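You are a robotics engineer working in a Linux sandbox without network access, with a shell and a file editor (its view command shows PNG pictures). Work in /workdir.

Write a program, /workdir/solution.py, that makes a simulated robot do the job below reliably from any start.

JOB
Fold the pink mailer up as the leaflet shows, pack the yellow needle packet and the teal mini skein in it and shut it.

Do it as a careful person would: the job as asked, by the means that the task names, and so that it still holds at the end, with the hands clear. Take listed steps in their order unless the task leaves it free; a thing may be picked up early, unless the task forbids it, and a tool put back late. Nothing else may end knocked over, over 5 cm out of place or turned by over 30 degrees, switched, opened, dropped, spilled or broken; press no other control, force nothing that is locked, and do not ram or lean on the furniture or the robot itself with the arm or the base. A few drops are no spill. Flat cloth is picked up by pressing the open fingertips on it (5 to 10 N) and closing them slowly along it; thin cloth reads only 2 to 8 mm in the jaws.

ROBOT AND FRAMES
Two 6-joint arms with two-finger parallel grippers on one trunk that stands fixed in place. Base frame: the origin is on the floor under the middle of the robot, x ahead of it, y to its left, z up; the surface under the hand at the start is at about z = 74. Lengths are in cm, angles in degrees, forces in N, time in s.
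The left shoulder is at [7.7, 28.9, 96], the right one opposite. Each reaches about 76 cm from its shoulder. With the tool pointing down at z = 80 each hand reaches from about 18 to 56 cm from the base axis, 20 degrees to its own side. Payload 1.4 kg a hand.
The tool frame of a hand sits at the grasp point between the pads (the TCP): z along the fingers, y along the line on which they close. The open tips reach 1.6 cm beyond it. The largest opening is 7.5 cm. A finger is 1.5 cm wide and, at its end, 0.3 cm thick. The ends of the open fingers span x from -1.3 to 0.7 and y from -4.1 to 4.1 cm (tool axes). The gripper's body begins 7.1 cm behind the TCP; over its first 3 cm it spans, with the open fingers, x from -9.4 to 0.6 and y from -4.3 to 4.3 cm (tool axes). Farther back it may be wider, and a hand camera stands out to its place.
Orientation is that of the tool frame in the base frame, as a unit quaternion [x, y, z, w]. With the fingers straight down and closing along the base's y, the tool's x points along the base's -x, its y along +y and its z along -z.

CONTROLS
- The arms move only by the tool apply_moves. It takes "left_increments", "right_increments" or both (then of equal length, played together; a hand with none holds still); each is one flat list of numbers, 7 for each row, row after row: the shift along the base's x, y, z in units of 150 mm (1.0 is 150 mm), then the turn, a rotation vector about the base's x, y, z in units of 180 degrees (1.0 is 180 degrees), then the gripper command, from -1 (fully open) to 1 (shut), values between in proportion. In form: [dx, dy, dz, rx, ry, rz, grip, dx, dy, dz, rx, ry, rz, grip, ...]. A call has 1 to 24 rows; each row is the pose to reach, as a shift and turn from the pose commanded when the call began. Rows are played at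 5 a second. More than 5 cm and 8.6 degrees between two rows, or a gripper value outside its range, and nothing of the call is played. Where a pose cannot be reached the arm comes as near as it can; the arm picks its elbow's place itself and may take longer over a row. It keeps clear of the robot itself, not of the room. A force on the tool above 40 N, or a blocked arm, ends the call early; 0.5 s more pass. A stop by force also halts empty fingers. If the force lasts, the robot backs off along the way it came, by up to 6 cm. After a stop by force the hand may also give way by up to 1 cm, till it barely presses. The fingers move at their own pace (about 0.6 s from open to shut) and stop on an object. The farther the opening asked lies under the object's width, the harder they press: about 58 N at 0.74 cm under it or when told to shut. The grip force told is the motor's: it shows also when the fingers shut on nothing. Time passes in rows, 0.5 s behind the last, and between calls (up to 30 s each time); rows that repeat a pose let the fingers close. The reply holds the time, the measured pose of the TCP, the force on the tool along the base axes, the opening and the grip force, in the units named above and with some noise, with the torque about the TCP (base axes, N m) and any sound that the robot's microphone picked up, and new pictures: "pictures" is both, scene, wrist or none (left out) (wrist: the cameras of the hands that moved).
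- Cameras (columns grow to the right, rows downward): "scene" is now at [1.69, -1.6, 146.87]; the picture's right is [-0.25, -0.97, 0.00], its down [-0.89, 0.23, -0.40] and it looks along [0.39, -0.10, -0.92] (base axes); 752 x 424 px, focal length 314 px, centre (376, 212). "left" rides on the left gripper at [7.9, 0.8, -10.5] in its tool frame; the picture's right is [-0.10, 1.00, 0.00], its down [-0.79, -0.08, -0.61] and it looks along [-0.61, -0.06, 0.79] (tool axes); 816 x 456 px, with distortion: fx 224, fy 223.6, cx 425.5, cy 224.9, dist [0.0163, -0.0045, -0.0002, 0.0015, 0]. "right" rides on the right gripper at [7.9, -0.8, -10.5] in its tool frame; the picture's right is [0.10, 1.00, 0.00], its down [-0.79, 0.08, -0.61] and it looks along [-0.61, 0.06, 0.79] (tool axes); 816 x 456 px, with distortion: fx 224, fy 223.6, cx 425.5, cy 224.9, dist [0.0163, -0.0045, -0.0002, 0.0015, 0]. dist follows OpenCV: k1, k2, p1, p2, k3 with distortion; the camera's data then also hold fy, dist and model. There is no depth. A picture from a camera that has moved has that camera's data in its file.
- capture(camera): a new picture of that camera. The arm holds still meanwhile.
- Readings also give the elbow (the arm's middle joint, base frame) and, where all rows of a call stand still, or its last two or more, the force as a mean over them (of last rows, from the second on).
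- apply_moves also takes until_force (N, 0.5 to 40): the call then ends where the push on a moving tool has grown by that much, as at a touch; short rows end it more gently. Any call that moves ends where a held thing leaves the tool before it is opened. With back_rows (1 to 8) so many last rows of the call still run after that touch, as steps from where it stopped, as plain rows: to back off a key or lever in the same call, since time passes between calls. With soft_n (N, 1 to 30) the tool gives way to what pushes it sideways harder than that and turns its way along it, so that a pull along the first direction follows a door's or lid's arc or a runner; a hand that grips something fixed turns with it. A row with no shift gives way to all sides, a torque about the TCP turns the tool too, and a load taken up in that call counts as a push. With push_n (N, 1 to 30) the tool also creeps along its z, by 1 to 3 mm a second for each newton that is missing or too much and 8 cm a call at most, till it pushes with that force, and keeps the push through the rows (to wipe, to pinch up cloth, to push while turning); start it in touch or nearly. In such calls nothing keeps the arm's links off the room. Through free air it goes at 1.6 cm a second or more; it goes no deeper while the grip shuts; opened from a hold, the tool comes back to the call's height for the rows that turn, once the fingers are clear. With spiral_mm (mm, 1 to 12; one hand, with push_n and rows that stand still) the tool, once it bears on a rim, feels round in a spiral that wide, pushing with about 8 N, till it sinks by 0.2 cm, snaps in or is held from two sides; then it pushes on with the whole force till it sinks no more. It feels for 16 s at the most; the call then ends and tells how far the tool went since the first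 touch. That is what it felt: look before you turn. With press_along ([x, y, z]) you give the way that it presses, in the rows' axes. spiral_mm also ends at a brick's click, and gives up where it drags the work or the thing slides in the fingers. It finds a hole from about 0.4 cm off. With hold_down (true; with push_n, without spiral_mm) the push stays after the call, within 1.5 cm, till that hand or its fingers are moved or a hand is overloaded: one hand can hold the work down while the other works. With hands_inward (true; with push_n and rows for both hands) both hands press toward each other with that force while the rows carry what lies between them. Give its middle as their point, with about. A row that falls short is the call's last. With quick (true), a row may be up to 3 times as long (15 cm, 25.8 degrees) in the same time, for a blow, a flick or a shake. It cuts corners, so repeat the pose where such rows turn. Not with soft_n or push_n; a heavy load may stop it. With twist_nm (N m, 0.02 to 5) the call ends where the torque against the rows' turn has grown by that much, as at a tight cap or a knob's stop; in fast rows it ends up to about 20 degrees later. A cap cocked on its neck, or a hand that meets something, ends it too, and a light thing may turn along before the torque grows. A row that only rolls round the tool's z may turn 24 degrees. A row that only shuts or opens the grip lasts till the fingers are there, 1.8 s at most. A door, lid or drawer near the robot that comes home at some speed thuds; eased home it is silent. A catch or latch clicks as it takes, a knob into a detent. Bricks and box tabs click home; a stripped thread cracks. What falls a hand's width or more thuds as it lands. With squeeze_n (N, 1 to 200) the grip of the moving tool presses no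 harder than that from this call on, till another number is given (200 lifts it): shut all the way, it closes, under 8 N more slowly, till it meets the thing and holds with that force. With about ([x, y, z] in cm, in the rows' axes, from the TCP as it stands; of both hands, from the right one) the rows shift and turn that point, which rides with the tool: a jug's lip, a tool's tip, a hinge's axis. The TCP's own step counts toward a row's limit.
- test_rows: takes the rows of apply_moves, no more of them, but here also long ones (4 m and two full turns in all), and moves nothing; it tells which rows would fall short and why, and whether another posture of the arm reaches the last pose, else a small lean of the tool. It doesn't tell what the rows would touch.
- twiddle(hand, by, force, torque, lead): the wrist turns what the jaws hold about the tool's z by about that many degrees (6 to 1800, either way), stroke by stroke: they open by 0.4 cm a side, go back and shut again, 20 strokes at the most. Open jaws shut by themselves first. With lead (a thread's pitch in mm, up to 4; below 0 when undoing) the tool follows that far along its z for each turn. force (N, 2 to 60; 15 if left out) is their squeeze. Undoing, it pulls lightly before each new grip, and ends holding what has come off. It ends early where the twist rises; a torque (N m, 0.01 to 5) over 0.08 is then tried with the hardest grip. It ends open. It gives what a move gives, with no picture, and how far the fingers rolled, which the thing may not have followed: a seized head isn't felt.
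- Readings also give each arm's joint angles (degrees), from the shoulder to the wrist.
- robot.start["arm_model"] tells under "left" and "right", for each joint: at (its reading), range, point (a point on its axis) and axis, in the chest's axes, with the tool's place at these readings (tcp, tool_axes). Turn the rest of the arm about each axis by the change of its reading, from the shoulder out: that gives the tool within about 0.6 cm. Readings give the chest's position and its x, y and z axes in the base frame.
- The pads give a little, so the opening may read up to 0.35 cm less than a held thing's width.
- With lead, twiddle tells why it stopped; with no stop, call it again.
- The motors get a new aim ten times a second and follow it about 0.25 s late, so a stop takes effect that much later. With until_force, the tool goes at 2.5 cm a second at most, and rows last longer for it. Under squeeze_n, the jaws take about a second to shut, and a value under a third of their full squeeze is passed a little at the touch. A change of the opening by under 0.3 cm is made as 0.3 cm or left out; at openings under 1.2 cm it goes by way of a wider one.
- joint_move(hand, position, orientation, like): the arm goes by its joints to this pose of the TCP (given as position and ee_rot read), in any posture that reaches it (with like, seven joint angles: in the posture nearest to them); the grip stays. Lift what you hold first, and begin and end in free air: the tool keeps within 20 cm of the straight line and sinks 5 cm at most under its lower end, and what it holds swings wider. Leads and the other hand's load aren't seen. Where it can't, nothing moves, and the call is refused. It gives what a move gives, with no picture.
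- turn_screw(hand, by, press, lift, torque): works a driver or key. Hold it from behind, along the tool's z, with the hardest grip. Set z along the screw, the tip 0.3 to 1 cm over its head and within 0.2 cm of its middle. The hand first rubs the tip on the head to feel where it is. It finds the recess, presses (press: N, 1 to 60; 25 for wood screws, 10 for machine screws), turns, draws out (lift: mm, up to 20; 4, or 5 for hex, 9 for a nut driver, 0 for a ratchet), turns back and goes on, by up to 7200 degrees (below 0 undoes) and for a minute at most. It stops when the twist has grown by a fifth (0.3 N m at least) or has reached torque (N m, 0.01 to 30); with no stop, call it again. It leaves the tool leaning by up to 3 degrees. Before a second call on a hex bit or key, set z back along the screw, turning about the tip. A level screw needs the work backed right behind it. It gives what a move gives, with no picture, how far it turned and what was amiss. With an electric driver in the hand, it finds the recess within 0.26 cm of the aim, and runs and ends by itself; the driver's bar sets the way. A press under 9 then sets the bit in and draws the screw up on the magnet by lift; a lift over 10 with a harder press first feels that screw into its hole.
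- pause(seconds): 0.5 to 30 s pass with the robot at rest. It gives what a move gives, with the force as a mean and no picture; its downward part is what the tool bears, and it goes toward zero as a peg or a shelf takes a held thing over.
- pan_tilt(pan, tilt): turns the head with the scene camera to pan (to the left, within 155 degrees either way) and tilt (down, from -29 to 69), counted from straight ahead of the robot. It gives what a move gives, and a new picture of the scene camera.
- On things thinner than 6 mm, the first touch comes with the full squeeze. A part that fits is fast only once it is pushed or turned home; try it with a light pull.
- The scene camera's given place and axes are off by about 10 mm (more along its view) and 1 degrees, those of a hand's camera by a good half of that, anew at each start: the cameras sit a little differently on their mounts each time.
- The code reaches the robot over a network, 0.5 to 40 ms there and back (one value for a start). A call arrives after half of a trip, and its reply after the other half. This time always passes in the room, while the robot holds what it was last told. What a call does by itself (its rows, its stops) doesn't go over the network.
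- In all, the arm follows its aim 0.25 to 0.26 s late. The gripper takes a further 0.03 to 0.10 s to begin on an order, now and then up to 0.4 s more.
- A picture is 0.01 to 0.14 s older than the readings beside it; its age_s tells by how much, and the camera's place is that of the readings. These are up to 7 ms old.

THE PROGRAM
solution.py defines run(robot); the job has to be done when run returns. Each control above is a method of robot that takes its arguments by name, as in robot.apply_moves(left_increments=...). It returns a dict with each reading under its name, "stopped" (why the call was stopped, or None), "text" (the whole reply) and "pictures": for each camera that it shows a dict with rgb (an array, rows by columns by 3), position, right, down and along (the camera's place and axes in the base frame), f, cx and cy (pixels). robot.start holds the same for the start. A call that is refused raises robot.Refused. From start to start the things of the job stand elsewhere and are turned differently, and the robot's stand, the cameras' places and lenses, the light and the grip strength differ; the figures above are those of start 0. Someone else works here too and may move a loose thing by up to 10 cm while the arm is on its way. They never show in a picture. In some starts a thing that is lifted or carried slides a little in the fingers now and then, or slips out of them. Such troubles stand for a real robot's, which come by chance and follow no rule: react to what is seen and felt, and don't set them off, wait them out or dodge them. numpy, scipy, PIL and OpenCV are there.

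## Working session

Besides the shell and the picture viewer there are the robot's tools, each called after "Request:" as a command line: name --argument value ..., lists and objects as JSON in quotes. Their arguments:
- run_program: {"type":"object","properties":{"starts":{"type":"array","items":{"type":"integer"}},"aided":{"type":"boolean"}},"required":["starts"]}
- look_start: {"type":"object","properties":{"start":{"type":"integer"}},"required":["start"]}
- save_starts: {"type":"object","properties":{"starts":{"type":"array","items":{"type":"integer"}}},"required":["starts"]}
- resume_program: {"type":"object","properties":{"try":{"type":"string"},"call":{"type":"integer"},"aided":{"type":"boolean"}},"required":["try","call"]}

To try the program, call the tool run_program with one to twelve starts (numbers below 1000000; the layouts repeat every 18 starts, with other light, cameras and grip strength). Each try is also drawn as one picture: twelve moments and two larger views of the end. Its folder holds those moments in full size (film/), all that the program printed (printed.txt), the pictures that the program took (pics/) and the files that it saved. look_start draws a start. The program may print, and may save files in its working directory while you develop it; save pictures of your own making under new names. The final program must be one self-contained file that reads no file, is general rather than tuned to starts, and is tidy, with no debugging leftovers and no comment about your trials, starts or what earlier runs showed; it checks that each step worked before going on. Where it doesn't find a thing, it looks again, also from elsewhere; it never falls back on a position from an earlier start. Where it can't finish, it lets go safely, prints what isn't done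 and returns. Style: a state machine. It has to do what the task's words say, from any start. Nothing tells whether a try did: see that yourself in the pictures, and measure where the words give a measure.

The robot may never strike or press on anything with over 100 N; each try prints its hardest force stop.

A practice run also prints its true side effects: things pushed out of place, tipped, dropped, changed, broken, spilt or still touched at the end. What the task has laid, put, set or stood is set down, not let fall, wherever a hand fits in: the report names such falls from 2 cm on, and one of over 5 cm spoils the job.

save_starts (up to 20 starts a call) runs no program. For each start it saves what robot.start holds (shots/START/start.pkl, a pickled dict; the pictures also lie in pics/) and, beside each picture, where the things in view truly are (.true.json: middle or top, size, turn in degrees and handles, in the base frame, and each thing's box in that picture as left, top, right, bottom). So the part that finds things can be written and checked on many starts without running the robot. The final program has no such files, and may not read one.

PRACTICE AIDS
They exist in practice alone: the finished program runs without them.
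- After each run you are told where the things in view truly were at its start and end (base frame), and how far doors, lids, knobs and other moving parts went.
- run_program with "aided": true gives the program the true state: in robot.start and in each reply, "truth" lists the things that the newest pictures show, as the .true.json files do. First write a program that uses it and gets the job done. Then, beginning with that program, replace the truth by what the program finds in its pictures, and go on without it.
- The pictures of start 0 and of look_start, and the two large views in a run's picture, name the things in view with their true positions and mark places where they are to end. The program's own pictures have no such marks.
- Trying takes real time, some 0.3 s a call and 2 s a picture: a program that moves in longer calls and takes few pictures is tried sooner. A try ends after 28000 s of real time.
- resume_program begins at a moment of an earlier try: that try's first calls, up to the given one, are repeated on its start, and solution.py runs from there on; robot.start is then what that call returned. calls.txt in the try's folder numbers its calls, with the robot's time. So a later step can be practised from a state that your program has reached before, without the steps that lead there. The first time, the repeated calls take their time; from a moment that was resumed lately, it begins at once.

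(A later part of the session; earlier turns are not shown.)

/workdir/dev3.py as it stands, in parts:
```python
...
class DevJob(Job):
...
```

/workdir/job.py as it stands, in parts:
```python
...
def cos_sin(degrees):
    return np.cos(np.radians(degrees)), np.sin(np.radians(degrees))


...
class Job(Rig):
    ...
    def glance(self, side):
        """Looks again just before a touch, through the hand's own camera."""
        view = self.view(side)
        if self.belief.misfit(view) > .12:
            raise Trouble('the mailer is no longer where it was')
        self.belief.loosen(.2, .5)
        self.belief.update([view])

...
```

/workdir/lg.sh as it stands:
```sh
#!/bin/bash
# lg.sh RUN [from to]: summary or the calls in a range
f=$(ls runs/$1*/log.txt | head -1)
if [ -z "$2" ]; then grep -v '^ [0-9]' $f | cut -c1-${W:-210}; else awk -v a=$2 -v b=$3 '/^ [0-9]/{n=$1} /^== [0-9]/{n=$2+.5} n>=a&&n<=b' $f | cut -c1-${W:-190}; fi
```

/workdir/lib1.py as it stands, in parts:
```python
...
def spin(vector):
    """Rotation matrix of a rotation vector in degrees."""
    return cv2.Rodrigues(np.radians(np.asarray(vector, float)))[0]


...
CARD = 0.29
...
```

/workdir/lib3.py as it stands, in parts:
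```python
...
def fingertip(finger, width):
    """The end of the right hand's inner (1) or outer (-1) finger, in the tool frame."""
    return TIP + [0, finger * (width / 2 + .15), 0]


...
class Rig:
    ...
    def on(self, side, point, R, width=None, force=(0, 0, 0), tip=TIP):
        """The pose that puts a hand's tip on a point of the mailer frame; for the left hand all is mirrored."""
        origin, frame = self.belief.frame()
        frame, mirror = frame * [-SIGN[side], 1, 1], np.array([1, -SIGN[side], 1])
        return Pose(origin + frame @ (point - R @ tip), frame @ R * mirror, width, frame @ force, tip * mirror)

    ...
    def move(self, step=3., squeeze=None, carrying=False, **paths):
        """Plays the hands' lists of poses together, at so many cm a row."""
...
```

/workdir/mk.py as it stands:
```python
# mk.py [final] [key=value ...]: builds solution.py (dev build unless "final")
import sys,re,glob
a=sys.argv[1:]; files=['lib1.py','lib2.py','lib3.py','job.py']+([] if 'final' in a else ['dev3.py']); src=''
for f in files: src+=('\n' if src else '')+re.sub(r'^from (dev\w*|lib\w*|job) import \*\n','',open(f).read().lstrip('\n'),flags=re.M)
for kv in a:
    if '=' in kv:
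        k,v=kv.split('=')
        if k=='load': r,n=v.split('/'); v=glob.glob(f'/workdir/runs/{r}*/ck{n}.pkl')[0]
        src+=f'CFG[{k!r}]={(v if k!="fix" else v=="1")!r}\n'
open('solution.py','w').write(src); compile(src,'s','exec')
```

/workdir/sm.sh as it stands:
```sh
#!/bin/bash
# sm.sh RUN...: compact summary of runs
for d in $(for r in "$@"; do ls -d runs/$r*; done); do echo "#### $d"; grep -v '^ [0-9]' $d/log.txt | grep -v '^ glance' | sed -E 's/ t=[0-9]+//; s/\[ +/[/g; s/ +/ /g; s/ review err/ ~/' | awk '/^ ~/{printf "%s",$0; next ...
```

Request:
run_program --starts '[1,2,3,4]' --aided true

```text
start 1: the program ran to its end; ended at 862 s after 436 calls; force stops 0; side effects: none; picture: runs/069_start1/film.png
truly, at the start (base frame, cm): pink mailer middle [26.3, -0.5, 74.1], turned -117.0 degrees; yellow needle packet middle [25.5, -37.2, 74.8], turned 64.0 degrees; pink mailer inside top [26.7, -0.7, 74.3], turned -117.0 degrees; teal mini skein middle [29.9, 27.1, 75.7], turned -49.0 degrees; pink mailer left outer wall middle [32.0, 10.6, 74.1], turned to -0.0 degrees (shut 90.0, open 0.0); pink mailer left wall top middle [33.6, 13.7, 74.1], turned to 0.0 degrees (shut 90.0, open 0.0); pink mailer left inner wall middle [35.2, 16.8, 74.1], turned to 0.0 degrees (shut 90.0, open 0.0); pink mailer left front ear middle [23.7, 13.9, 74.1], turned to -0.0 degrees (shut 90.0, open 0.0); pink mailer left back ear middle [39.6, 5.8, 74.1], turned to 0.0 degrees (shut 90.0, open 0.0); pink mailer front wall middle [18.3, 3.6, 74.1], turned to 0.0 degrees (shut 90.0, open 0.0); pink mailer back wall middle [34.4, -4.6, 74.1], turned to -0.0 degrees (shut 90.0, open 0.0); pink mailer right back ear middle [29.0, -14.9, 74.1], turned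 to 0.0 degrees (shut 90.0, open 0.0); pink mailer right lid wing middle [37.6, -18.1, 74.1], turned to 0.0 degrees (shut 90.0, open 0.0); pink mailer right outer wall middle [20.6, -11.6, 74.1], turned to -0.0 degrees (shut 90.0, open 0.0); pink mailer left lid wing middle [47.2, 0.7, 74.1], turned to 0.0 degrees (shut 90.0, open 0.0); pink mailer right wall top middle [19.1, -14.7, 74.1], turned to 0.0 degrees (shut 90.0, open 0.0)
truly, at the end (base frame, cm): pink mailer right wall top middle [36.9, -9.2, 80.5], turned to 88.6 degrees (shut 90.0, open 0.0); pink mailer left wall top middle [37.4, 8.8, 80.5], turned to 90.2 degrees (shut 90.0, open 0.0); pink mailer right outer wall middle [36.9, -9.5, 77.3], turned to 89.6 degrees (shut 90.0, open 0.0); pink mailer left outer wall middle [37.4, 9.2, 77.3], turned to 89.6 degrees (shut 90.0, open 0.0); pink mailer right lid wing middle [37.0, -8.3, 77.9], turned to 90.8 degrees (shut 90.0, open 0.0); pink mailer right inner wall middle [36.9, -8.8, 77.4], turned to 90.8 degrees (shut 90.0, open 0.0); pink mailer left inner wall middle [37.4, 8.5, 77.3], turned to 89.1 degrees (shut 90.0, open 0.0); pink mailer left lid wing middle [37.5, 7.9, 77.9], turned to 93.1 degrees (shut 90.0, open 0.0); pink mailer lid middle [37.2, -0.2, 80.2], turned to 91.5 degrees (shut 90.0, open 0.0); pink mailer front wall middle [31.2, 0.0, 77.3], turned to 89.4 degrees (shut 90.0, open 0.0); pink mailer tuck flap middle [31.5, 0.0, 77.2], turned to 88.1 degrees (shut 90.0, open 0.0); pink mailer back wall middle [43.0, -0.4, 77.3], turned to 90.8 degrees (shut 90.0, open 0.0); mailer leaflet middle [71.4, 7.7, 87.3], turned -86.0 degrees
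truly, parts that move: pink mailer left outer wall turns from 90 (shut) to 0 (open) degrees: -0 at the start, -0.3 to 90 on the way, 89.6 at the end; pink mailer left wall top turns from 90 (shut) to 0 (open) degrees: 0 at the start, -1 to 98.8 on the way, 90.2 at the end; pink mailer left inner wall turns from 90 (shut) to 0 (open) degrees: 0 at the start, 0 to 109.6 on the way, 89.1 at the end; pink mailer left front ear turns from 90 (shut) to 0 (open) degrees: -0 at the start, -9.2 to 144.5 on the way, 89.5 at the end; pink mailer left back ear turns from 90 (shut) to 0 (open) degrees: 0 at the start, -1.1 to 141.8 on the way, 89.5 at the end; pink mailer front wall turns from 90 (shut) to 0 (open) degrees: 0 at the start, 0 to 139.3 on the way, 89.4 at the end; pink mailer back wall turns from 90 (shut) to 0 (open) degrees: -0 at the start, -0.1 to 140.9 on the way, 90.8 at the end; pink mailer right back ear turns from 90 (shut) to 0 (open) degrees: 0 at the start, -8.7 to 143.4 on the way, 89.5 at the end
Done: the mailer is folded, packed and shut.

start 2: the program ran to its end; ended at 952 s after 499 calls; force stops 1, the hardest at 40 N; side effects: none; picture: runs/069_start2/film.png
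truly, at the start (base frame, cm): pink mailer middle [41.0, -11.4, 74.1], turned 11.0 degrees; yellow needle packet middle [42.4, -32.3, 74.8], turned 80.0 degrees; pink mailer inside top [40.9, -11.0, 74.3], turned 11.0 degrees; teal mini skein middle [51.5, 20.5, 75.7], turned -47.0 degrees; pink mailer left front ear middle [31.3, -22.4, 74.1], turned to -0.0 degrees (shut 90.0, open 0.0); pink mailer left outer wall middle [28.7, -13.8, 74.1], turned to -0.0 degrees (shut 90.0, open 0.0); pink mailer front wall middle [42.7, -20.3, 74.1], turned to 0.0 degrees (shut 90.0, open 0.0); pink mailer left wall top middle [25.3, -14.5, 74.1], turned to 0.0 degrees (shut 90.0, open 0.0); pink mailer left inner wall middle [21.9, -15.1, 74.1], turned to 0.0 degrees (shut 90.0, open 0.0); pink mailer left back ear middle [27.8, -4.9, 74.1], turned to 0.0 degrees (shut 90.0, open 0.0); pink mailer back wall middle [39.2, -2.5, 74.1], turned to -0.0 degrees (shut 90.0, open 0.0); pink mailer right front ear middle [54.1, -17.9, 74.1], turned to -0.0 degrees (shut 90.0, open 0.0); pink mailer right outer wall middle [53.2, -9.0, 74.1], turned to -0.0 degrees (shut 90.0, open 0.0); pink mailer tuck flap middle [35.9, 14.6, 74.1], turned to -0.0 degrees (shut 90.0, open 0.0); pink mailer left lid wing middle [27.1, 4.2, 74.1], turned to 0.0 degrees (shut 90.0, open 0.0); pink mailer right wall top middle [56.6, -8.3, 74.1], turned to 0.0 degrees (shut 90.0, open 0.0)
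truly, at the end (base frame, cm): pink mailer middle [36.7, 0.6, 74.1], turned -88.0 degrees; yellow needle packet middle [37.1, -37.8, 74.8], turned -1.0 degrees; pink mailer inside top [37.1, 0.7, 74.3], turned -88.0 degrees; teal mini skein middle [37.3, 37.5, 75.7], turned 0.0 degrees; pink mailer left wall top middle [36.5, 9.7, 80.5], turned to 90.1 degrees (shut 90.0, open 0.0); pink mailer right wall top middle [37.0, -8.4, 80.5], turned to 89.6 degrees (shut 90.0, open 0.0); pink mailer left lid wing middle [44.1, 11.4, 86.0], turned to 0.1 degrees (shut 90.0, open 0.0); pink mailer right lid wing middle [42.9, -8.7, 86.6], turned to 54.7 degrees (shut 90.0, open 0.0); pink mailer left outer wall middle [36.4, 10.0, 77.3], turned to 89.6 degrees (shut 90.0, open 0.0); pink mailer left inner wall middle [36.5, 9.3, 77.4], turned to 89.3 degrees (shut 90.0, open 0.0); pink mailer right outer wall middle [37.0, -8.7, 77.3], turned to 89.6 degrees (shut 90.0, open 0.0); pink mailer right inner wall middle [37.0, -8.0, 77.4], turned to 89.7 degrees (shut 90.0, open 0.0); pink mailer front wall middle [30.8, 0.5, 77.3], turned to 89.9 degrees (shut 90.0, open 0.0); pink mailer tuck flap middle [44.1, 0.9, 93.4], turned to 60.5 degrees (shut 90.0, open 0.0); pink mailer lid middle [44.4, 0.9, 85.9], turned to -16.0 degrees (shut 90.0, open 0.0); pink mailer back wall middle [42.7, 0.8, 77.3], turned to 89.1 degrees (shut 90.0, open 0.0)
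truly, parts that move: pink mailer left front ear turns from 90 (shut) to 0 (open) degrees: -0 at the start, -10.7 to 140.4 on the way, 89.5 at the end; pink mailer left outer wall turns from 90 (shut) to 0 (open) degrees: -0 at the start, -0.3 to 90 on the way, 89.6 at the end; pink mailer front wall turns from 90 (shut) to 0 (open) degrees: 0 at the start, 0 to 140 on the way, 89.9 at the end; pink mailer left wall top turns from 90 (shut) to 0 (open) degrees: 0 at the start, -1.2 to 98.2 on the way, 90.1 at the end; pink mailer left inner wall turns from 90 (shut) to 0 (open) degrees: 0 at the start, 0 to 111.4 on the way, 89.3 at the end; pink mailer left back ear turns from 90 (shut) to 0 (open) degrees: 0 at the start, -1.1 to 142.3 on the way, 89.5 at the end; pink mailer back wall turns from 90 (shut) to 0 (open) degrees: -0 at the start, -0.1 to 140.5 on the way, 89.1 at the end; pink mailer right front ear turns from 90 (shut) to 0 (open) degrees: -0 at the start, -10.7 to 143.9 on the way, 89.5 at the end
lift_back was cut short: stopped in row 5 (left hand): the force on the tool passed its limit at 40 N (the readings

start 3: the program ran to its end; ended at 972 s after 494 calls; force stops 1, the hardest at 40 N; side effects: none; picture: runs/069_start3/film.png
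truly, at the start (base frame, cm): pink mailer middle [33.8, 5.9, 74.1], turned -65.0 degrees; yellow needle packet middle [36.6, -28.6, 74.8], turned 156.0 degrees; pink mailer inside top [34.2, 6.1, 74.3], turned -65.0 degrees; teal mini skein middle [24.3, 29.6, 75.7], turned 22.0 degrees; pink mailer right front ear middle [30.7, -8.4, 74.1], turned to -0.0 degrees (shut 90.0, open 0.0); pink mailer left outer wall middle [28.5, 17.2, 74.1], turned to -0.0 degrees (shut 90.0, open 0.0); pink mailer left wall top middle [27.0, 20.4, 74.1], turned to 0.0 degrees (shut 90.0, open 0.0); pink mailer right wall top middle [40.6, -8.6, 74.1], turned to 0.0 degrees (shut 90.0, open 0.0); pink mailer right outer wall middle [39.1, -5.4, 74.1], turned to -0.0 degrees (shut 90.0, open 0.0); pink mailer left back ear middle [36.9, 20.2, 74.1], turned to 0.0 degrees (shut 90.0, open 0.0); pink mailer right inner wall middle [42.0, -11.7, 74.1], turned to 0.0 degrees (shut 90.0, open 0.0); pink mailer left inner wall middle [25.5, 23.5, 74.1], turned to 0.0 degrees (shut 90.0, open 0.0); pink mailer left front ear middle [20.8, 12.6, 74.1], turned to -0.0 degrees (shut 90.0, open 0.0); pink mailer front wall middle [25.6, 2.1, 74.1], turned to 0.0 degrees (shut 90.0, open 0.0); pink mailer back wall middle [42.0, 9.7, 74.1], turned to -0.0 degrees (shut 90.0, open 0.0); pink mailer left lid wing middle [45.6, 23.1, 74.1], turned to 0.0 degrees (shut 90.0, open 0.0)
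truly, at the end (base frame, cm): pink mailer right wall top middle [35.3, -8.3, 80.5], turned to 88.2 degrees (shut 90.0, open 0.0); pink mailer left wall top middle [35.9, 9.7, 80.4], turned to 91.7 degrees (shut 90.0, open 0.0); pink mailer right outer wall middle [35.3, -8.6, 77.3], turned to 89.6 degrees (shut 90.0, open 0.0); pink mailer left outer wall middle [36.0, 10.0, 77.3], turned to 89.6 degrees (shut 90.0, open 0.0); pink mailer right lid wing middle [35.4, -7.4, 77.9], turned to 91.7 degrees (shut 90.0, open 0.0); pink mailer right inner wall middle [35.3, -7.9, 77.4], turned to 91.2 degrees (shut 90.0, open 0.0); pink mailer left lid wing middle [36.0, 8.8, 77.9], turned to 92.8 degrees (shut 90.0, open 0.0); pink mailer left inner wall middle [35.9, 9.3, 77.3], turned to 87.7 degrees (shut 90.0, open 0.0); pink mailer lid middle [35.6, 0.7, 80.2], turned to 91.1 degrees (shut 90.0, open 0.0); pink mailer front wall middle [29.7, 0.9, 77.3], turned to 89.2 degrees (shut 90.0, open 0.0); pink mailer tuck flap middle [30.0, 0.9, 77.2], turned to 88.5 degrees (shut 90.0, open 0.0); pink mailer back wall middle [41.4, 0.5, 77.3], turned to 91.2 degrees (shut 90.0, open 0.0)
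truly, parts that move: pink mailer right front ear turns from 90 (shut) to 0 (open) degrees: -0 at the start, -4.5 to 145.3 on the way, 89.5 at the end; pink mailer left outer wall turns from 90 (shut) to 0 (open) degrees: -0 at the start, -0.3 to 90.3 on the way, 89.6 at the end; pink mailer left wall top turns from 90 (shut) to 0 (open) degrees: 0 at the start, -1.8 to 98.6 on the way, 91.7 at the end; pink mailer right wall top turns from 90 (shut) to 0 (open) degrees: 0 at the start, -1.7 to 91 on the way, 88.2 at the end; pink mailer right outer wall turns from 90 (shut) to 0 (open) degrees: -0 at the start, -0.2 to 91.5 on the way, 89.6 at the end; pink mailer left back ear turns from 90 (shut) to 0 (open) degrees: 0 at the start, -1.1 to 143.1 on the way, 89.5 at the end; pink mailer right inner wall turns from 90 (shut) to 0 (open) degrees: 0 at the start, 0 to 122.2 on the way, 91.2 at the end; pink mailer left inner wall turns from 90 (shut) to 0 (open) degrees: 0 at the start, 0 to 101.3 on the way, 87.7 at the end
roll_side right was cut short: stopped in row 2 (right hand): the force on the tool passed its limit at 40 N (the reading
Done: the mailer is folded, packed and shut.

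start 4: the program ran to its end; ended at 509 s after 286 calls; force stops 4, the hardest at 40 N; side effects: none; picture: runs/069_start4/film.png
truly, at the start (base frame, cm): pink mailer middle [29.6, 8.3, 74.1], turned -76.0 degrees; yellow needle packet middle [27.3, -31.0, 74.8], turned -89.0 degrees; pink mailer inside top [30.0, 8.4, 74.3], turned -76.0 degrees; teal mini skein middle [34.8, 32.9, 75.7], turned 11.0 degrees; pink mailer left back ear middle [35.5, 21.7, 74.1], turned to 0.0 degrees (shut 90.0, open 0.0); pink mailer left outer wall middle [26.7, 20.5, 74.1], turned to -0.0 degrees (shut 90.0, open 0.0); pink mailer left wall top middle [25.8, 23.9, 74.1], turned to 0.0 degrees (shut 90.0, open 0.0); pink mailer right front ear middle [23.7, -5.0, 74.1], turned to -0.0 degrees (shut 90.0, open 0.0); pink mailer left inner wall middle [25.0, 27.2, 74.1], turned to 0.0 degrees (shut 90.0, open 0.0); pink mailer right outer wall middle [32.6, -3.8, 74.1], turned to -0.0 degrees (shut 90.0, open 0.0); pink mailer right wall top middle [33.4, -7.2, 74.1], turned to 0.0 degrees (shut 90.0, open 0.0); pink mailer left lid wing middle [44.6, 22.8, 74.1], turned to 0.0 degrees (shut 90.0, open 0.0); pink mailer right inner wall middle [34.2, -10.5, 74.1], turned to 0.0 degrees (shut 90.0, open 0.0); pink mailer back wall middle [38.4, 10.5, 74.1], turned to -0.0 degrees (shut 90.0, open 0.0); pink mailer left front ear middle [18.2, 17.5, 74.1], turned to -0.0 degrees (shut 90.0, open 0.0); pink mailer front wall middle [20.8, 6.2, 74.1], turned to 0.0 degrees (shut 90.0, open 0.0)
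truly, at the end (base frame, cm): pink mailer middle [45.4, 2.7, 74.2], turned -88.0 degrees; yellow needle packet middle [36.4, -37.2, 74.8], turned 1.0 degrees; pink mailer inside top [45.8, 2.7, 74.3], turned -88.0 degrees; teal mini skein middle [37.2, 37.9, 75.7], turned -2.0 degrees; pink mailer left front ear middle [41.5, 11.8, 77.4], turned to 84.6 degrees (shut 90.0, open 0.0); pink mailer left lid wing middle [53.4, 13.5, 86.0], turned to 0.1 degrees (shut 90.0, open 0.0); pink mailer left inner wall middle [44.8, 22.1, 74.2], turned to 0.1 degrees (shut 90.0, open 0.0); pink mailer left wall top middle [44.9, 18.7, 74.2], turned to 0.1 degrees (shut 90.0, open 0.0); pink mailer right front ear middle [42.1, -6.6, 77.4], turned to 85.5 degrees (shut 90.0, open 0.0); pink mailer right inner wall middle [46.0, -16.7, 74.2], turned to 0.3 degrees (shut 90.0, open 0.0); pink mailer right wall top middle [45.9, -13.3, 74.2], turned to -0.3 degrees (shut 90.0, open 0.0); pink mailer right lid wing middle [53.5, -7.5, 86.1], turned to 15.3 degrees (shut 90.0, open 0.0); pink mailer left outer wall middle [45.0, 15.2, 74.2], turned to 0.0 degrees (shut 90.0, open 0.0); pink mailer left back ear middle [49.1, 12.1, 77.6], turned to 84.5 degrees (shut 90.0, open 0.0); pink mailer right outer wall middle [45.8, -9.8, 74.2], turned to 0.0 degrees (shut 90.0, open 0.0); pink mailer right back ear middle [49.6, -6.4, 77.6], turned to 84.7 degrees (shut 90.0, open 0.0)
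truly, parts that move: pink mailer left back ear turns from 90 (shut) to 0 (open) degrees: 0 at the start, -1.1 to 143.2 on the way, 84.5 at the end; pink mailer left outer wall turns from 90 (shut) to 0 (open) degrees: -0 at the start, -0.1 to 0.3 on the way, 0 at the end; pink mailer left wall top turns from 90 (shut) to 0 (open) degrees: 0 at the start, 0 to 0.2 on the way, 0.1 at the end; pink mailer right front ear turns from 90 (shut) to 0 (open) degrees: -0 at the start, -12 to 144.7 on the way, 85.5 at the end; pink mailer left inner wall turns from 90 (shut) to 0 (open) degrees: 0 at the start, 0 to 0.1 on the way, 0.1 at the end; pink mailer right outer wall turns from 90 (shut) to 0 (open) degrees: -0 at the start, -0.1 to 8 on the way, 0 at the end; pink mailer right wall top turns from 90 (shut) to 0 (open) degrees: 0 at the start, -0.3 to 2.6 on the way, -0.3 at the end; pink mailer left lid wing turns from 90 (shut) to 0 (open) degrees: 0 at the start, 0 to 0.1 on the way, 0.1 at the end
lift_back was cut short: stopped in row 5 (left hand): the force on the tool passed its limit at 40 N (the readings
roll_side right was cut short: stopped in row 2 (right hand): the force on the tool passed its limit at 40 N (the reading
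roll_side right was cut short: stopped in row 2 (right hand): the force on the tool passed its limit at 40 N (the reading
roll_side right was cut short: stopped in row 1 (right hand): the force on the tool passed its limit at 40 N (the reading
```

```bash
cd /workdir
./sm.sh 069 | cut -c1-170
```

```text
#### runs/069_start1

0 explore [26.3 -0.5 -117. ]  ~[-0.7 -0.3 0.4] 
9 calibrate [26.3 -0.5 -117. ] 
 calibrate err[-0.2 -0.1 0.6] 
 offsets [0.4 -0. 0.2 -4.2 2.8 -2.2 0.1 0.3 0.4 -2.3 -0.4 -3.6] flat 30.5 near 18.0 ~[-0.3 -0.1 0.7] 
55 park skein [26.3 -0.5 -117. ]  ~[-0.3 -0.2 0.7] 
71 align [26.3 -0.5 -117. ]  ~[-0.3 -0.1 0.6] 
84 lift_back [30.6 0.2 -93. ]  ~[-0.4 -0.1 1.1] 
109 set_back [31. 0. -92.] back=51 flap=-3 RW=18 ~[-0.4 0. 0.4] 
126 raise_front [45.2 0.2 -90. ] front=1 back=84 lid=1 flap=-1 RFE=1 RT=1 RW=18 LBE=-1 ~[-0.3 0.1 0.3] 
155 fold_ears right [45.4 -0.2 -88. ] front=83 back=76 flap=-1 RT=1 RW=17 LBE=-1 ~[-0.4 0. 0.4] 
177 fold_ears left [45.6 -0.3 -88. ] front=73 back=73 flap=-1 RFE=86 RBE=85 RW=17 LBE=-1 ~[-0.3 -0. 0.4] 
199 square_up [45.6 -0.2 -88. ] front=73 back=72 flap=-1 RFE=86 RBE=85 RW=17 LFE=86 LBE=84 ~[-0.3 0.1 0.6] 
211 roll_side right [45.9 -0.2 -88. ] front=83 back=91 flap=-1 RFE=86 RBE=85 RW=17 LFE=86 LBE=84 ~[-0.3 0.1 0.6] 
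254 roll_side left [46.3 -0.4 -87. ] front=88 back=88 RW=17 LFE=86 LBE=84 ~[-0.2 0. 0.8] 
300 bend_flap [45. -0.2 -92. ] front=90 back=89 RW=17 ~[-0.2 -0.1 0.7] 
324 bend_wing right [36.8 0.4 -90. ] front=90 back=91 lid=-8 flap=63 RW=17 ~[-0.2 -0.1 0.7] RW=94/91
347 bend_wing left [36.6 0.2 -91. ] front=90 back=89 lid=-7 flap=63 RW=91
 BAD ~[-0.2 -0.2 0.7] LW=103/94
370 pack skein [36.2 0.4 -90. ] front=90 back=89 lid=-3 flap=63 RW=91 LW=94 ~[-0.2 -0. 0.3] 
386 pack packet [36.4 0.2 -89. ] front=90 back=89 lid=-3 flap=61 RW=91 LW=94
 ! 393 pack:12 right hand out of reach, approached as far as the arm can: row 4 (row 4: the arm would meet the robot's body; short by 0.4 cm and 1.0 degrees) ~[-0.3 -0.1 
404 shift 36.5 [39.8 4.1 -83. ] front=89 back=89 lid=1 flap=61 RW=91 LW=93 ~[-0.2 -0. 1. ] 
419 shut [36.7 0. -91. ] front=90 back=89 flap=61 RW=91 LW=93 ~[-0.2 -0.1 0.7] lid=87/92 flap=85/88
Done: the mailer is folded, packed and shut.
end 436 [37.1 -0.2 -92. ] base=0 front=89 back=91 lid=92 flap=88 RFE=90 RBE=90 RO=90 RT=89 RI=91 RW=91 LFE=90 LBE=90 LO=90 LT=90 LI=89 LW=93 cpu=20

#### runs/069_start2

0 explore [41. -11.4 11. ]  ~[-0.3 0.4 1.1] 
9 calibrate [41. -11.4 11. ] 
 calibrate err[-0.2 0.1 0.2] 
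 offsets [-0.7 1.2 0. 0.2 -1.9 0.7 0.1 0.3 -0.1 0.2 0.5 0.1] flat 32.5 near 17.5 ~[-0.1 0.1 0.3] 
55 search skein [41. -11.4 11. ]  ~[-0.1 0.1 0.3] 
66 park skein [41. -11.4 11. ]  ~[-0.1 0.1 0.3] 
82 park packet [41. -11.4 11. ]  ~[-0.1 0.1 0.3] 
98 align [41. -11.4 11. ]  ~[-0.1 0.1 0.3] 
111 align [38.1 -7.8 -13. ]  ~[-0. 0.1 0.5] 
124 align [35.4 -5.4 -39. ]  ~[-0.1 0.1 -0. ] 
137 align [33.4 -2.1 -70. ]  ~[-0.1 0.1 0.1] 
150 align [32.4 -0.5 -85. ]  ~[-0. 0.1 0.4] 
163 lift_back [32.5 -0.2 -88. ] 
lift_back was cut short: stopped in row 5 (left hand): the force on the tool passed its limit at 40 N (the readings are from  ~[-0.1 0.1 0. ] 
186 align [33.2 -0.8 -87. ] RW=15 ~[-0. 0.1 0.1] 
199 lift_back [32.8 -0.2 -89. ] RW=15 ~[-0.1 0.2 0.3] 
215 set_back [33.2 -0.5 -89. ] back=50 flap=-3 RW=17 ~[0. 0.1 0.3] 
232 raise_front [44.6 0.2 -90. ] front=1 back=83 flap=-1 RFE=1 RT=1 RW=17 LBE=-1 ~[-0.1 0.1 -0.2] 
261 fold_ears right [44.9 -0.1 -88. ] front=83 back=76 flap=-1 RT=1 RW=16 LBE=-1 ~[-0. 0.1 -0.1] 
283 fold_ears left [45. -0.2 -88. ] front=74 back=72 flap=-1 RFE=85 RBE=84 RT=1 RW=16 LBE=-1 ~[0. 0.1 -0.1] 
305 square_up [45. -0.1 -88. ] front=75 back=71 flap=-1 RFE=85 RBE=84 RW=16 LFE=83 LBE=84 ~[0.1 0.1 0.4] 
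317 roll_side right [45.1 -0.1 -88. ] front=84 back=91 flap=-1 RFE=86 RBE=84 RW=16 LFE=83 LBE=84 ~[-0. 0.1 0.2] 
360 roll_side left [45.5 -0.3 -87. ] front=88 back=87 lid=-1 RW=16 LFE=83 LBE=84 ~[0. 0.1 0.4] 
406 bend_flap [44.7 -0.4 -92. ] front=90 back=89 RW=16 ~[0. 0. 0.] 
430 bend_wing right [36.7 0.2 -90. ] front=90 back=91 lid=-8 flap=62 RW=16 ~[0.1 0.1 0.3] 
453 bend_wing right [36.8 0.5 -88. ] front=90 back=89 lid=-10 flap=62 RW=11 ~[0.1 0.1 0.6] 
476 bend_wing right [36.8 0.6 -88. ] front=90 back=89 lid=-12 flap=61 RW=55 ~[0.1 0.1 0.1] 
end 499 [36.7 0.6 -88. ] base=0 front=90 back=89 lid=-16 flap=60 RFE=90 RBE=90 RO=90 RT=90 RI=90 RW=55 LFE=90 LBE=90 LO=90 LT=90 LI=89 LW=0 cpu=22

#### runs/069_start3

0 explore [33.8 5.9 -65. ]  ~[-0.2 0.3 1. ] 
9 calibrate [33.8 5.9 -65. ] 
 calibrate err[0. -0.2 0.7] 
 offsets [-0.9 -0. 0.5 -0. -1.4 -2.3 0. -2.3 1.4 -2.8 -1.8 1.2] flat 32.5 near 19.0 ~[-0.1 -0.2 0.5] 
55 park skein [33.8 5.9 -65. ]  ~[-0.1 -0.2 0.5] 
71 park packet [33.8 5.9 -65. ]  ~[-0.1 -0.2 0.5] 
87 align [33.8 5.9 -65. ]  ~[-0.1 -0.2 0.3] 
100 align [32.7 0.9 -87. ]  ~[-0.1 -0.3 0.3] 
113 lift_back [32.8 0.6 -89. ]  ~[-0. -0.2 0.5] RW=15/19
138 set_back [33.2 0.2 -88. ] back=49 flap=-3 RW=19 ~[0.1 -0.2 0.9] 
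155 raise_front [44.5 0.1 -91. ] front=1 back=84 flap=-1 RFE=1 RT=1 RW=19 LBE=-1 ~[0. -0.2 -0.1] 
184 fold_ears right [44.7 -0.2 -89. ] front=81 back=76 flap=-1 RFE=-1 RT=1 RW=19 LFE=-1 LBE=-1 ~[-0. -0.2 -0. ] RBE=88/85
206 fold_ears left [44.8 -0.3 -89. ] front=73 back=73 flap=-1 RFE=86 RBE=85 RW=19 LBE=-1 ~[-0.1 -0.3 -0.1] 
228 square_up [45. -0.1 -89. ] front=72 back=72 flap=-1 RFE=86 RBE=85 RW=18 LFE=85 LBE=85 ~[0.1 -0.2 0.7] 
240 roll_side right [45. 0. -90.] front=82 back=92 flap=-1 RFE=86 RBE=85 RW=18 LFE=85 LBE=85
roll_side right was cut short: stopped in row 2 (right hand): the force on the tool passed its limit at 40 N (the readings are from ~[0.1 -0.2 0.7] RT=4/-0 RI=-2/0
255 roll_side right [45.2 0.5 -90. ] front=82 back=80 flap=-1 RFE=86 RBE=85 RW=18 LFE=85 LBE=85 ~[0.1 -0.3 0.2] 
305 roll_side left [45.7 0.3 -88. ] front=88 back=87 lid=-1 RW=18 LFE=84 LBE=85 ~[0.2 -0.3 0.6] 
351 bend_flap [44.4 -0.1 -92. ] front=90 back=89 RW=18 ~[0.1 -0.3 0.7] 
375 bend_wing right [36.4 0.8 -90. ] front=90 back=91 lid=-8 flap=62 RW=18 ~[0.2 -0.3 -0.2] 
398 bend_wing right [36.1 0.8 -89. ] front=90 back=89 lid=-11 flap=62 RW=2 ~[0.1 -0.3 0.8] 
421 bend_wing left [35.8 0.7 -91. ] front=90 back=89 lid=-11 flap=62 RW=92 ~[0.1 -0.3 0.4] 
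444 pack skein [35.6 0.8 -90. ] front=90 back=89 lid=-8 flap=62 RW=92 LW=93 ~[0.2 -0.3 0.4] 
460 pack packet [35.6 0.8 -90. ] front=90 back=89 lid=-8 flap=62 RW=92 LW=93 ~[0.2 -0.3 0.4] 
477 shut [35.7 0.8 -90. ] front=90 back=89 lid=-8 flap=62 RW=92 LW=93 ~[0.1 -0.2 0.3] lid=87/91 flap=85/88
Done: the mailer is folded, packed and shut.
end 494 [35.6 0.7 -92. ] base=0 front=89 back=91 lid=91 flap=88 RFE=90 RBE=90 RO=90 RT=88 RI=91 RW=92 LFE=90 LBE=90 LO=90 LT=92 LI=88 LW=93 cpu=22

#### runs/069_start4

0 explore [29.6 8.3 -76. ]  ~[0.2 -0.3 0.4] 
9 calibrate [29.6 8.3 -76. ] 
 calibrate err[0.1 -0.3 -0.1] 
 offsets [-0.2 0.1 0.5 0.1 0.5 -2.5 0.2 0. 0.6 -2.8 -0.1 5.2] flat 30.5 near 19.5 ~[0.1 -0.2 -0.2] 
55 park skein [29.6 8.3 -76. ]  ~[0.1 -0.3 -0.3] 
71 park packet [29.6 8.3 -76. ]  ~[0.1 -0.2 -0.3] 
87 align [29.6 8.3 -76. ]  ~[0. -0.3 -0.1] 
100 lift_back [30.4 1.2 -88. ] 
lift_back was cut short: stopped in row 5 (left hand): the force on the tool passed its limit at 40 N (the readings are from  ~[0.1 -0.3 0.4] 
123 lift_back [30.9 0.6 -88. ] RW=11 ~[0.1 -0.3 0.4] 
139 set_back [31.4 0.3 -87. ] back=50 flap=-2 RW=16 ~[0.1 -0.2 0.5] 
156 raise_front [44.4 0.5 -90. ] front=1 back=84 flap=-1 RFE=1 RT=1 RW=16 LBE=-1 ~[0.1 -0.3 -0.3] 
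185 fold_ears right [44.5 0.3 -88. ] front=84 back=76 flap=-1 RT=1 RW=15 LBE=-1 ~[0.1 -0.3 0.7] 
207 fold_ears left [44.6 0.2 -89. ] front=74 back=73 flap=-1 RFE=86 RBE=85 RW=15 LBE=-1 ~[0.1 -0.4 0.6] 
229 square_up [44.7 0.3 -89. ] front=75 back=72 flap=-1 RFE=86 RBE=85 RW=15 LFE=85 LBE=85 ~[0.1 -0.3 0.6] 
241 roll_side right [44.8 0.3 -89. ] front=84 back=92 flap=-1 RFE=86 RBE=85 RW=15 LFE=85 LBE=85
roll_side right was cut short: stopped in row 2 (right hand): the force on the tool passed its limit at 40 N (the readings are from ~[0.1 -0.3 -0.3] 
256 roll_side right [45. 1. -88.] front=84 back=81 flap=-1 RFE=86 RBE=85 RW=15 LFE=85 LBE=85
roll_side right was cut short: stopped in row 2 (right hand): the force on the tool passed its limit at 40 N (the readings are from ~[0.2 -0.4 -0.1] RO=-3/-0 RT=8/-0
271 roll_side right [45.2 2. -88. ] front=84 back=81 flap=-1 RFE=86 RBE=85 RW=15 LFE=85 LBE=85
roll_side right was cut short: stopped in row 1 (right hand): the force on the tool passed its limit at 40 N (the readings are from ~[0.2 -0.3 -0.1] RT=4/-0 RI=-3/0
end 286 [45.4 2.7 -88. ] base=0 front=84 back=79 lid=-1 flap=-1 RFE=86 RBE=85 RO=0 RT=-0 RI=0 RW=15 LFE=85 LBE=84 LO=0 LT=0 LI=0 LW=0 cpu=16
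```

```bash
cd /workdir && W=170 ./lg.sh 069_start4 100 118 | grep -v withdraw;  W=170 ./lg.sh 069_start4 241 252 | grep -v withdraw; W=170 ./lg.sh 069_start4 256 264 | grep -v withdraw;  W=170 ./lg.sh 069_start2 317 329| grep -v withdraw
```

```text
== 100 lift_back [ 30.4   1.2 -88. ]  t=114
 101 pinch_up:11 R[7.5 18.4 2.5] e[0.2 -0.6 -0.2] f[0 0 0] w7.5 
 glance err[ 0.1 -0.2 -0.2] 
 104 pinch_up:13 R[7.6 18.7 0.3] e[0.3 -0.3 0.1] f[3 -5 23] w7.5 
 105 pinch_up:14 R[8. 18.1 -0.2] e[0.7 -0.9 -0.4] f[2 -3 26] w6.0 [30.5 1. -89. ] 
 106 pinch_up:15 R[7.9 18.6 0. ] e[0.6 -0.4 -0.2] f[1 1 21] w5.1 [30.5 1. -88. ] RW=33 
 107 pinch_up:16 
 108 pinch_up:18 R[8.9 18.8 0.9] e[1.6 -0.2 0.7] f[3 -2 6] w7.5 RW=11 
 109 pinch_up:19 R[7.6 19.4 4.3] e[0.3 0.4 0.1] f[0 1 -1] w7.5 
 110 lift_back:15 R[17.3 18.7 3.7] e[0.3 0. -0.3] f[1 -2 1] w7.5 
 111 hold_base:5 L[-2.3 -0.2 1.9] e[-0.3 -0.2 -0.1] f[0 -1 0] w0.0 
 112 hold_base:7 L[-1.9 0.3 0.9] e[0.1 0.3 0.7] f[2 0 2] w0.0 [30.9 0.6 -88. ] stopped in row 5 (left hand): the force on the tool passed its limit a
lift_back was cut short: stopped in row 5 (left hand): the force on the tool passed its limit at 40 N (the readings are from 
 113 back_off:6 R[20.1 18.3 12.5] e[0. 0.2 -0.1] f[0 0 0] w7.5 
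 118 get_in_step:5 
== 241 roll_side right [ 44.8   0.3 -89. ] front=84 back=92 flap=-1 RFE=86 RBE=85 RW=15 LFE=85 LBE=85 t=462
 242 pinch_up:11 R[16. -2.6 2.5] e[0.2 -0.6 -0.2] f[0 1 1] w7.5 
 glance err[ 0.1 -0.3 0.7] 
 245 pinch_up:13 R[16.2 -2.4 0.3] e[0.3 -0.4 0.1] f[0 -8 28] w7.5 
 246 pinch_up:14 R[16.6 -2.3 0.4] e[0.8 -0.3 0.2] f[2 -2 4] w7.2 [44.8 0.2 -88. ] stopped in row 2 (right hand): the force on the tool passed its limit 
roll_side right was cut short: stopped in row 2 (right hand): the force on the tool passed its limit at 40 N (the readings are from
 247 back_off:6 L[-20.6 -5. 21.6] e[0.2 0.2 -0. ] f[0 0 0] w7.5 back=83 
 248 back_off:6 R[20. -4.4 7.7] e[-0.1 0.3 -0.1] f[1 0 -1] w7.5 [45. 1. -88.] back=81 
 251 get_in_step:5 
 252 get_in_step:5 
 review err[ 0.1 -0.3 -0.3] 
== 256 roll_side right [ 45.   1. -88.] front=84 back=81 flap=-1 RFE=86 RBE=85 RW=15 LFE=85 LBE=85 t=477
 257 pinch_up:11 R[16. -2.7 2.6] e[0.1 -0.7 -0.1] f[1 1 1] w7.5 
 glance err[ 0.1 -0.4 -0.4] 
 260 pinch_up:13 R[16.1 -2.3 0.3] e[0.3 -0.3 0.1] f[-1 -8 28] w7.4 
 261 pinch_up:14 R[16.6 -2.1 0.5] e[0.8 -0.1 0.3] f[0 -3 4] w7.1 stopped in row 2 (right hand): the force on the tool passed its limit 
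roll_side right was cut short: stopped in row 2 (right hand): the force on the tool passed its limit at 40 N (the readings are from
 262 back_off:6 L[-20.2 -5.2 21.6] e[0.1 0.2 0.2] f[-1 0 0] w7.5 
 263 back_off:6 R[20.2 -4.2 7.7] e[0.1 0.3 -0.1] f[0 0 0] w7.5 [45.2 2. -88. ] 
== 317 roll_side right [ 45.1  -0.1 -88. ] front=84 back=91 flap=-1 RFE=86 RBE=84 RW=16 LFE=83 LBE=84 t=544
 318 pinch_up:11 R[16.1 -2.9 2.4] e[0.3 -0.9 -0.3] f[0 -1 1] w7.5 
 glance err[0.1 0.1 0.4] 
 321 pinch_up:13 R[16.2 -2.4 0.2] e[0.4 -0.4 -0. ] f[-2 -8 27] w7.4 
 322 pinch_up:14 R[16.6 -2.9 -0.4] e[0.7 -0.9 -0.6] f[3 -2 27] w6.5 [45.2 -0.5 -87. ] 
 323 pinch_up:15 R[16.3 -2.5 0.1] e[0.5 -0.5 -0.1] f[0 -1 24] w6.1 RI=35 
 324 pinch_up:16 
 325 pinch_up:18 R[17.1 -2.2 0.7] e[1.3 -0.2 0.5] f[1 -4 9] w7.4 RFE=87 RT=-2 RI=15 
 326 pinch_up:19 R[15.9 -1.6 4.4] e[0.1 0.4 0.2] f[0 0 -1] w7.5 [45.2 -0.2 -88. ] RFE=86 
 327 roll_side:20 R[19.2 -5.4 13.9] e[0.4 0.4 -0.1] f[0 -2 0] w7.5 
 328 hold_base:5 L[-2.8 0.5 2. ] e[0.2 -0. 0. ] f[0 -2 1] w0.0 back=81 
 329 hold_base:7 L[-3.1 -0.1 0.3] e[-0.1 -0.6 0.1] f[-5 -4 21] w0.0 
```

```bash
cd /workdir && W=170 ./lg.sh 069_start2 430 499 | grep -v -e withdraw -e hold_tray;  W=170 ./lg.sh 069_start1 386 404 | grep -v withdraw
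```

```text
== 430 bend_wing right [ 36.7   0.2 -90. ] front=90 back=91 lid=-8 flap=62 RW=16 t=783
 glance err[-0. 0.1 0.1] 
 437 bend_wing:13 R[16.8 8.4 11.5] e[0.2 0. -0.3] f[-1 -2 1] w5.5 r8.8 a-14 s5.4
 glance err[-0. 0.1 -0.6] 
 440 bend_wing:15 R[11.8 7.7 10.2] e[-0.1 -0.5 -0.1] f[0 1 -1] w5.5 r3.9 a-20 s3.9
 441 bend_wing:16 R[5.1 3.1 11.1] e[0.7 -1.6 0.4] f[3 -2 3] w2.8 [36.6 0.3 -89. ] lid=-12 RW=12 r4.3 a134 s4.1
 442 bend_wing:16 R[4.6 5.2 10.7] e[0.2 0.4 -0.1] f[6 -1 3] w1.7 [36.9 0.5 -88. ] back=89 lid=-14 RW=3 r4.0 a142 s3.7
 443 bend_wing:17 [36.9 0.6 -87. ] r3.8 a141 s3.7
 444 bend_wing:18 R[9.2 2.9 11.1] e[-0. 0.4 0.1] f[-1 -1 -2] w5.5 RW=11 r5.3 a74 s3.5
 445 bend_wing:19 R[16.7 3.5 13.2] e[-0.1 0.7 -0.3] f[-1 -1 0] w5.5 r10.6 a31 s5.5
 review err[0.1 0.1 0.3] 
== 453 bend_wing right [ 36.8   0.5 -88. ] front=90 back=89 lid=-10 flap=62 RW=11 t=831
 glance err[0. 0.1 0.3] 
 460 bend_wing:13 R[16.9 8.9 11.3] e[0.3 0.1 -0.3] f[0 -2 0] w5.5 r8.9 a-15 s5.3
 glance err[0.1 0.1 0. ] 
 463 bend_wing:15 R[11.9 8.1 10. ] e[0. -0.4 -0.1] f[1 1 -1] w5.5 r3.9 a-23 s3.8
 464 bend_wing:16 R[4.8 2.4 12. ] e[0.3 -2.7 1.2] f[2 -5 5] w3.0 lid=-20 RW=102 r5.8 a127 s4.0
 465 bend_wing:16 R[4.1 4.3 11.4] e[-0.4 -0.9 0.6] f[0 -6 3] w1.6 back=84 lid=-25 RW=115 r6.2 a132 s3.0
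 466 bend_wing:17 r6.2 a132 s3.0
 467 bend_wing:18 R[9. 2.9 11.5] e[-0.2 0.1 0.2] f[0 -2 0] w5.5 back=88 lid=-17 RW=62 r4.8 a80 s3.7
 468 bend_wing:19 R[16.7 4. 13.5] e[-0.1 0.6 -0.3] f[-1 -1 1] w5.5 back=89 lid=-12 RW=55 r9.3 a23 s6.3
 review err[0.1 0.1 0.6] 
== 476 bend_wing right [ 36.8   0.6 -88. ] front=90 back=89 lid=-12 flap=61 RW=55 t=887
 glance err[0. 0. 0.4] 
 483 bend_wing:13 R[16.9 9.3 11.2] e[0.2 0.3 -0.3] f[0 -2 0] w5.4 r8.9 a-17 s5.4
 glance err[0. 0. 0.1] 
 486 bend_wing:15 R[11.9 8.6 9.8] e[-0. -0.1 -0.2] f[1 1 -1] w5.4 r4.1 a-26 s3.8
 487 bend_wing:16 R[4.8 2.8 12.2] e[0.3 -2.5 1.3] f[0 -3 4] w2.7 back=85 lid=-25 RW=92 r6.6 a121 s3.2
 488 bend_wing:16 R[4.1 4.5 11.4] e[-0.4 -0.8 0.6] f[0 -4 3] w1.6 lid=-31 RW=107 r6.2 a129 s2.7
 489 bend_wing:17 RW=109 r6.1 a130 s2.6
 490 bend_wing:18 R[9. 3.2 11.5] e[-0.2 0.2 0.1] f[-1 -1 1] w5.5 back=88 lid=-20 RW=61 r4.8 a79 s3.6
 491 bend_wing:19 R[16.7 4.4 13.5] e[-0.1 0.7 -0.3] f[-1 -1 0] w5.5 lid=-16 RW=55 r9.5 a24 s6.2
 review err[0.1 0.1 0.1] 
== end 499 [ 36.7   0.6 -88. ] base=0 front=90 back=89 lid=-16 flap=60 RFE=90 RBE=90 RO=90 RT=90 RI=90 RW=55 LFE=90 LBE=90 LO=90 LT=90 LI=89 LW=0 t=952 cpu=22
== 386 pack packet [ 36.4   0.2 -89. ] front=90 back=89 lid=-3 flap=61 RW=91 LW=94 t=783
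 387 take:7 R[37.4 -12.3 7. ] e[0. -0.3 -0. ] f[-1 -1 0] w6.4 
 390 take:15 R[36.9 -12.4 0.9] e[-0.3 -0.5 0. ] f[-1 0 1] w6.4 
 391 take:16 R[37. -12.2 0.7] e[-0.2 -0.2 -0.1] f[-1 0 0] w2.3 
 392 take:20 R[37.4 -11.6 2.4] e[0.2 0.3 0.1] f[1 0 -2] w2.3 
  ! 393 pack:12 right hand out of reach, approached as far as the arm can: row 4 (row 4: the arm would meet the robot's body; short by 0.4 cm and 1.0 degrees)
 393 pack:12 R[31.1 -9. 2.3] e[28.6 -9.4 -4.7] f[0 1 -1] w2.3 right hand out of reach, approached as far as the arm can: row 4 (row 
 394 pack:12 R[2.2 0.7 7. ] e[-0.3 0.3 0. ] f[0 -1 0] w2.3 [37.5 5.1 -84. ] 
 395 pack:14 R[2. 3. 2.7] e[-0.5 2.6 1.6] f[1 -6 17] w2.3 [40.1 4.6 -84. ] front=88 back=84 lid=19 RW=94 
 396 pack:15 R[1.8 2.9 2.6] e[-0.7 2.5 1.5] f[-2 -3 17] w3.7 [40.2 4.4 -81. ] back=87 lid=18 RW=105 
 397 pack:16 R[14.3 -3.3 11.8] e[0.3 0.2 -0.2] f[-1 1 0] w3.7 [39.8 4.1 -83. ] front=89 back=89 lid=1 RW=91 
 400 get_in_step:5 
 review err[-0.3 -0.1 0.9] flap=63/61
```

```bash
cd /workdir && python3 - <<'E'
s=open('mk.py').read()
s=s.replace("for kv in a:","for f in a:\n    if f.endswith('.py'): src+='\\n'+open(f).read()\nfor kv in a:")
open('mk.py','w').write(s)
E
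cat > exp/x1.py <<'E'
def pinch_up(self, side, crease, away, length, R, finger, top, squeeze=14, press=23, behind=.7):
        away = np.array([*away, 0.])
        anchor, axis = np.array([*crease, .2]) - behind * away, np.cross(away, [0, 0, 1])
        def at(angle, width=None, force=0, height=0):
            edge = length * np.array(cos_sin(angle)) + [behind, -CARD]
            tilted = spin(axis * np.degrees(np.arctan2(edge[1], edge[0]))) @ R
            tip = fingertip(finger, width or np.linalg.norm(edge) - .15)
            return self.on(side, anchor + [0, 0, height], tilted, width or 3, (0, 0, -force), tip)
        self.move(**{side: [at(0, 7.5, height=8), at(0, 7.5, height=2.5)]})
        self.glance(side)
        for h in (1,.8,.6,.4,.2,0): self.move(step=.5, **{side: at(0, 7.5,height=h)})
        for f in (3,6,9,12,15,18,22): self.move(step=.5, **{side: at(0, 7.5,f)})
        self.move(squeeze=squeeze, **{side: at(0, force=press)})
        self.move(step=.4, **{side: [at(angle, force=press) for angle in np.linspace(0, top, 7)[1:]]})
        raise Done
DevJob.pinch_up=pinch_up
E
python3 mk.py exp/x1.py fix=0 tries=1 load=069_start4/241
```

```text
(no output)
```

Request:
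resume_program --try "069_start4" --call 241 --aided true

```text
start 4: the program ran to its end; ended at 480 s after 18 calls; force stops 1, the hardest at 40 N; side effects: kit box right roll is still touched; kit box right inner is still touched; kit box right front ear is still touched; picture: runs/070_start4/film.png
truly, at the start (base frame, cm): pink mailer middle [29.6, 8.3, 74.1], turned -76.0 degrees; yellow needle packet middle [27.3, -31.0, 74.8], turned -89.0 degrees; pink mailer inside top [30.0, 8.4, 74.3], turned -76.0 degrees; teal mini skein middle [34.8, 32.9, 75.7], turned 11.0 degrees; pink mailer left back ear middle [35.5, 21.7, 74.1], turned to 0.0 degrees (shut 90.0, open 0.0); pink mailer left outer wall middle [26.7, 20.5, 74.1], turned to -0.0 degrees (shut 90.0, open 0.0); pink mailer left wall top middle [25.8, 23.9, 74.1], turned to 0.0 degrees (shut 90.0, open 0.0); pink mailer right front ear middle [23.7, -5.0, 74.1], turned to -0.0 degrees (shut 90.0, open 0.0); pink mailer left inner wall middle [25.0, 27.2, 74.1], turned to 0.0 degrees (shut 90.0, open 0.0); pink mailer right outer wall middle [32.6, -3.8, 74.1], turned to -0.0 degrees (shut 90.0, open 0.0); pink mailer right wall top middle [33.4, -7.2, 74.1], turned to 0.0 degrees (shut 90.0, open 0.0); pink mailer left lid wing middle [44.6, 22.8, 74.1], turned to 0.0 degrees (shut 90.0, open 0.0); pink mailer right inner wall middle [34.2, -10.5, 74.1], turned to 0.0 degrees (shut 90.0, open 0.0); pink mailer back wall middle [38.4, 10.5, 74.1], turned to -0.0 degrees (shut 90.0, open 0.0); pink mailer left front ear middle [18.2, 17.5, 74.1], turned to -0.0 degrees (shut 90.0, open 0.0); pink mailer front wall middle [20.8, 6.2, 74.1], turned to 0.0 degrees (shut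 90.0, open 0.0)
truly, at the end (base frame, cm): pink mailer middle [44.8, 0.1, 74.2], turned -88.0 degrees; yellow needle packet middle [36.4, -37.2, 74.8], turned 1.0 degrees; pink mailer inside top [45.2, 0.1, 74.3], turned -88.0 degrees; teal mini skein middle [37.2, 37.9, 75.7], turned -2.0 degrees; pink mailer right inner wall middle [45.3, -18.7, 76.0], turned to 31.0 degrees (shut 90.0, open 0.0); pink mailer right wall top middle [45.2, -15.9, 74.2], turned to 5.5 degrees (shut 90.0, open 0.0); pink mailer right outer wall middle [45.2, -12.4, 74.1], turned to -0.2 degrees (shut 90.0, open 0.0); pink mailer right front ear middle [41.5, -9.1, 77.4], turned to 87.5 degrees (shut 90.0, open 0.0); pink mailer right back ear middle [48.8, -9.0, 77.5], turned to 85.2 degrees (shut 90.0, open 0.0); pink mailer right lid wing middle [52.0, -10.1, 86.2], turned to 15.3 degrees (shut 90.0, open 0.0); pink mailer left lid wing middle [52.1, 10.9, 86.2], turned to 0.1 degrees (shut 90.0, open 0.0); pink mailer left inner wall middle [44.3, 19.5, 74.2], turned to 0.1 degrees (shut 90.0, open 0.0); pink mailer left front ear middle [40.9, 9.2, 77.4], turned to 85.0 degrees (shut 90.0, open 0.0); pink mailer left wall top middle [44.4, 16.1, 74.2], turned to 0.1 degrees (shut 90.0, open 0.0); pink mailer left outer wall middle [44.5, 12.6, 74.2], turned to 0.2 degrees (shut 90.0, open 0.0); pink mailer left back ear middle [48.3, 9.4, 77.5], turned to 85.0 degrees (shut 90.0, open 0.0)
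truly, parts that move: pink mailer left back ear turns from 90 (shut) to 0 (open) degrees: 0 at the start, -1.1 to 143.2 on the way, 85 at the end; pink mailer left outer wall turns from 90 (shut) to 0 (open) degrees: -0 at the start, -0.1 to 0.3 on the way, 0.2 at the end; pink mailer left wall top turns from 90 (shut) to 0 (open) degrees: 0 at the start, 0 to 0.2 on the way, 0.1 at the end; pink mailer right front ear turns from 90 (shut) to 0 (open) degrees: -0 at the start, -12 to 144.7 on the way, 87.5 at the end; pink mailer left inner wall turns from 90 (shut) to 0 (open) degrees: 0 at the start, 0 to 0.1 on the way, 0.1 at the end; pink mailer right outer wall turns from 90 (shut) to 0 (open) degrees: -0 at the start, -0.2 to 8 on the way, -0.2 at the end; pink mailer right wall top turns from 90 (shut) to 0 (open) degrees: 0 at the start, -0.2 to 5.5 on the way, 5.5 at the end; pink mailer left lid wing turns from 90 (shut) to 0 (open) degrees: 0 at the start, 0 to 0.1 on the way, 0.1 at the end
```

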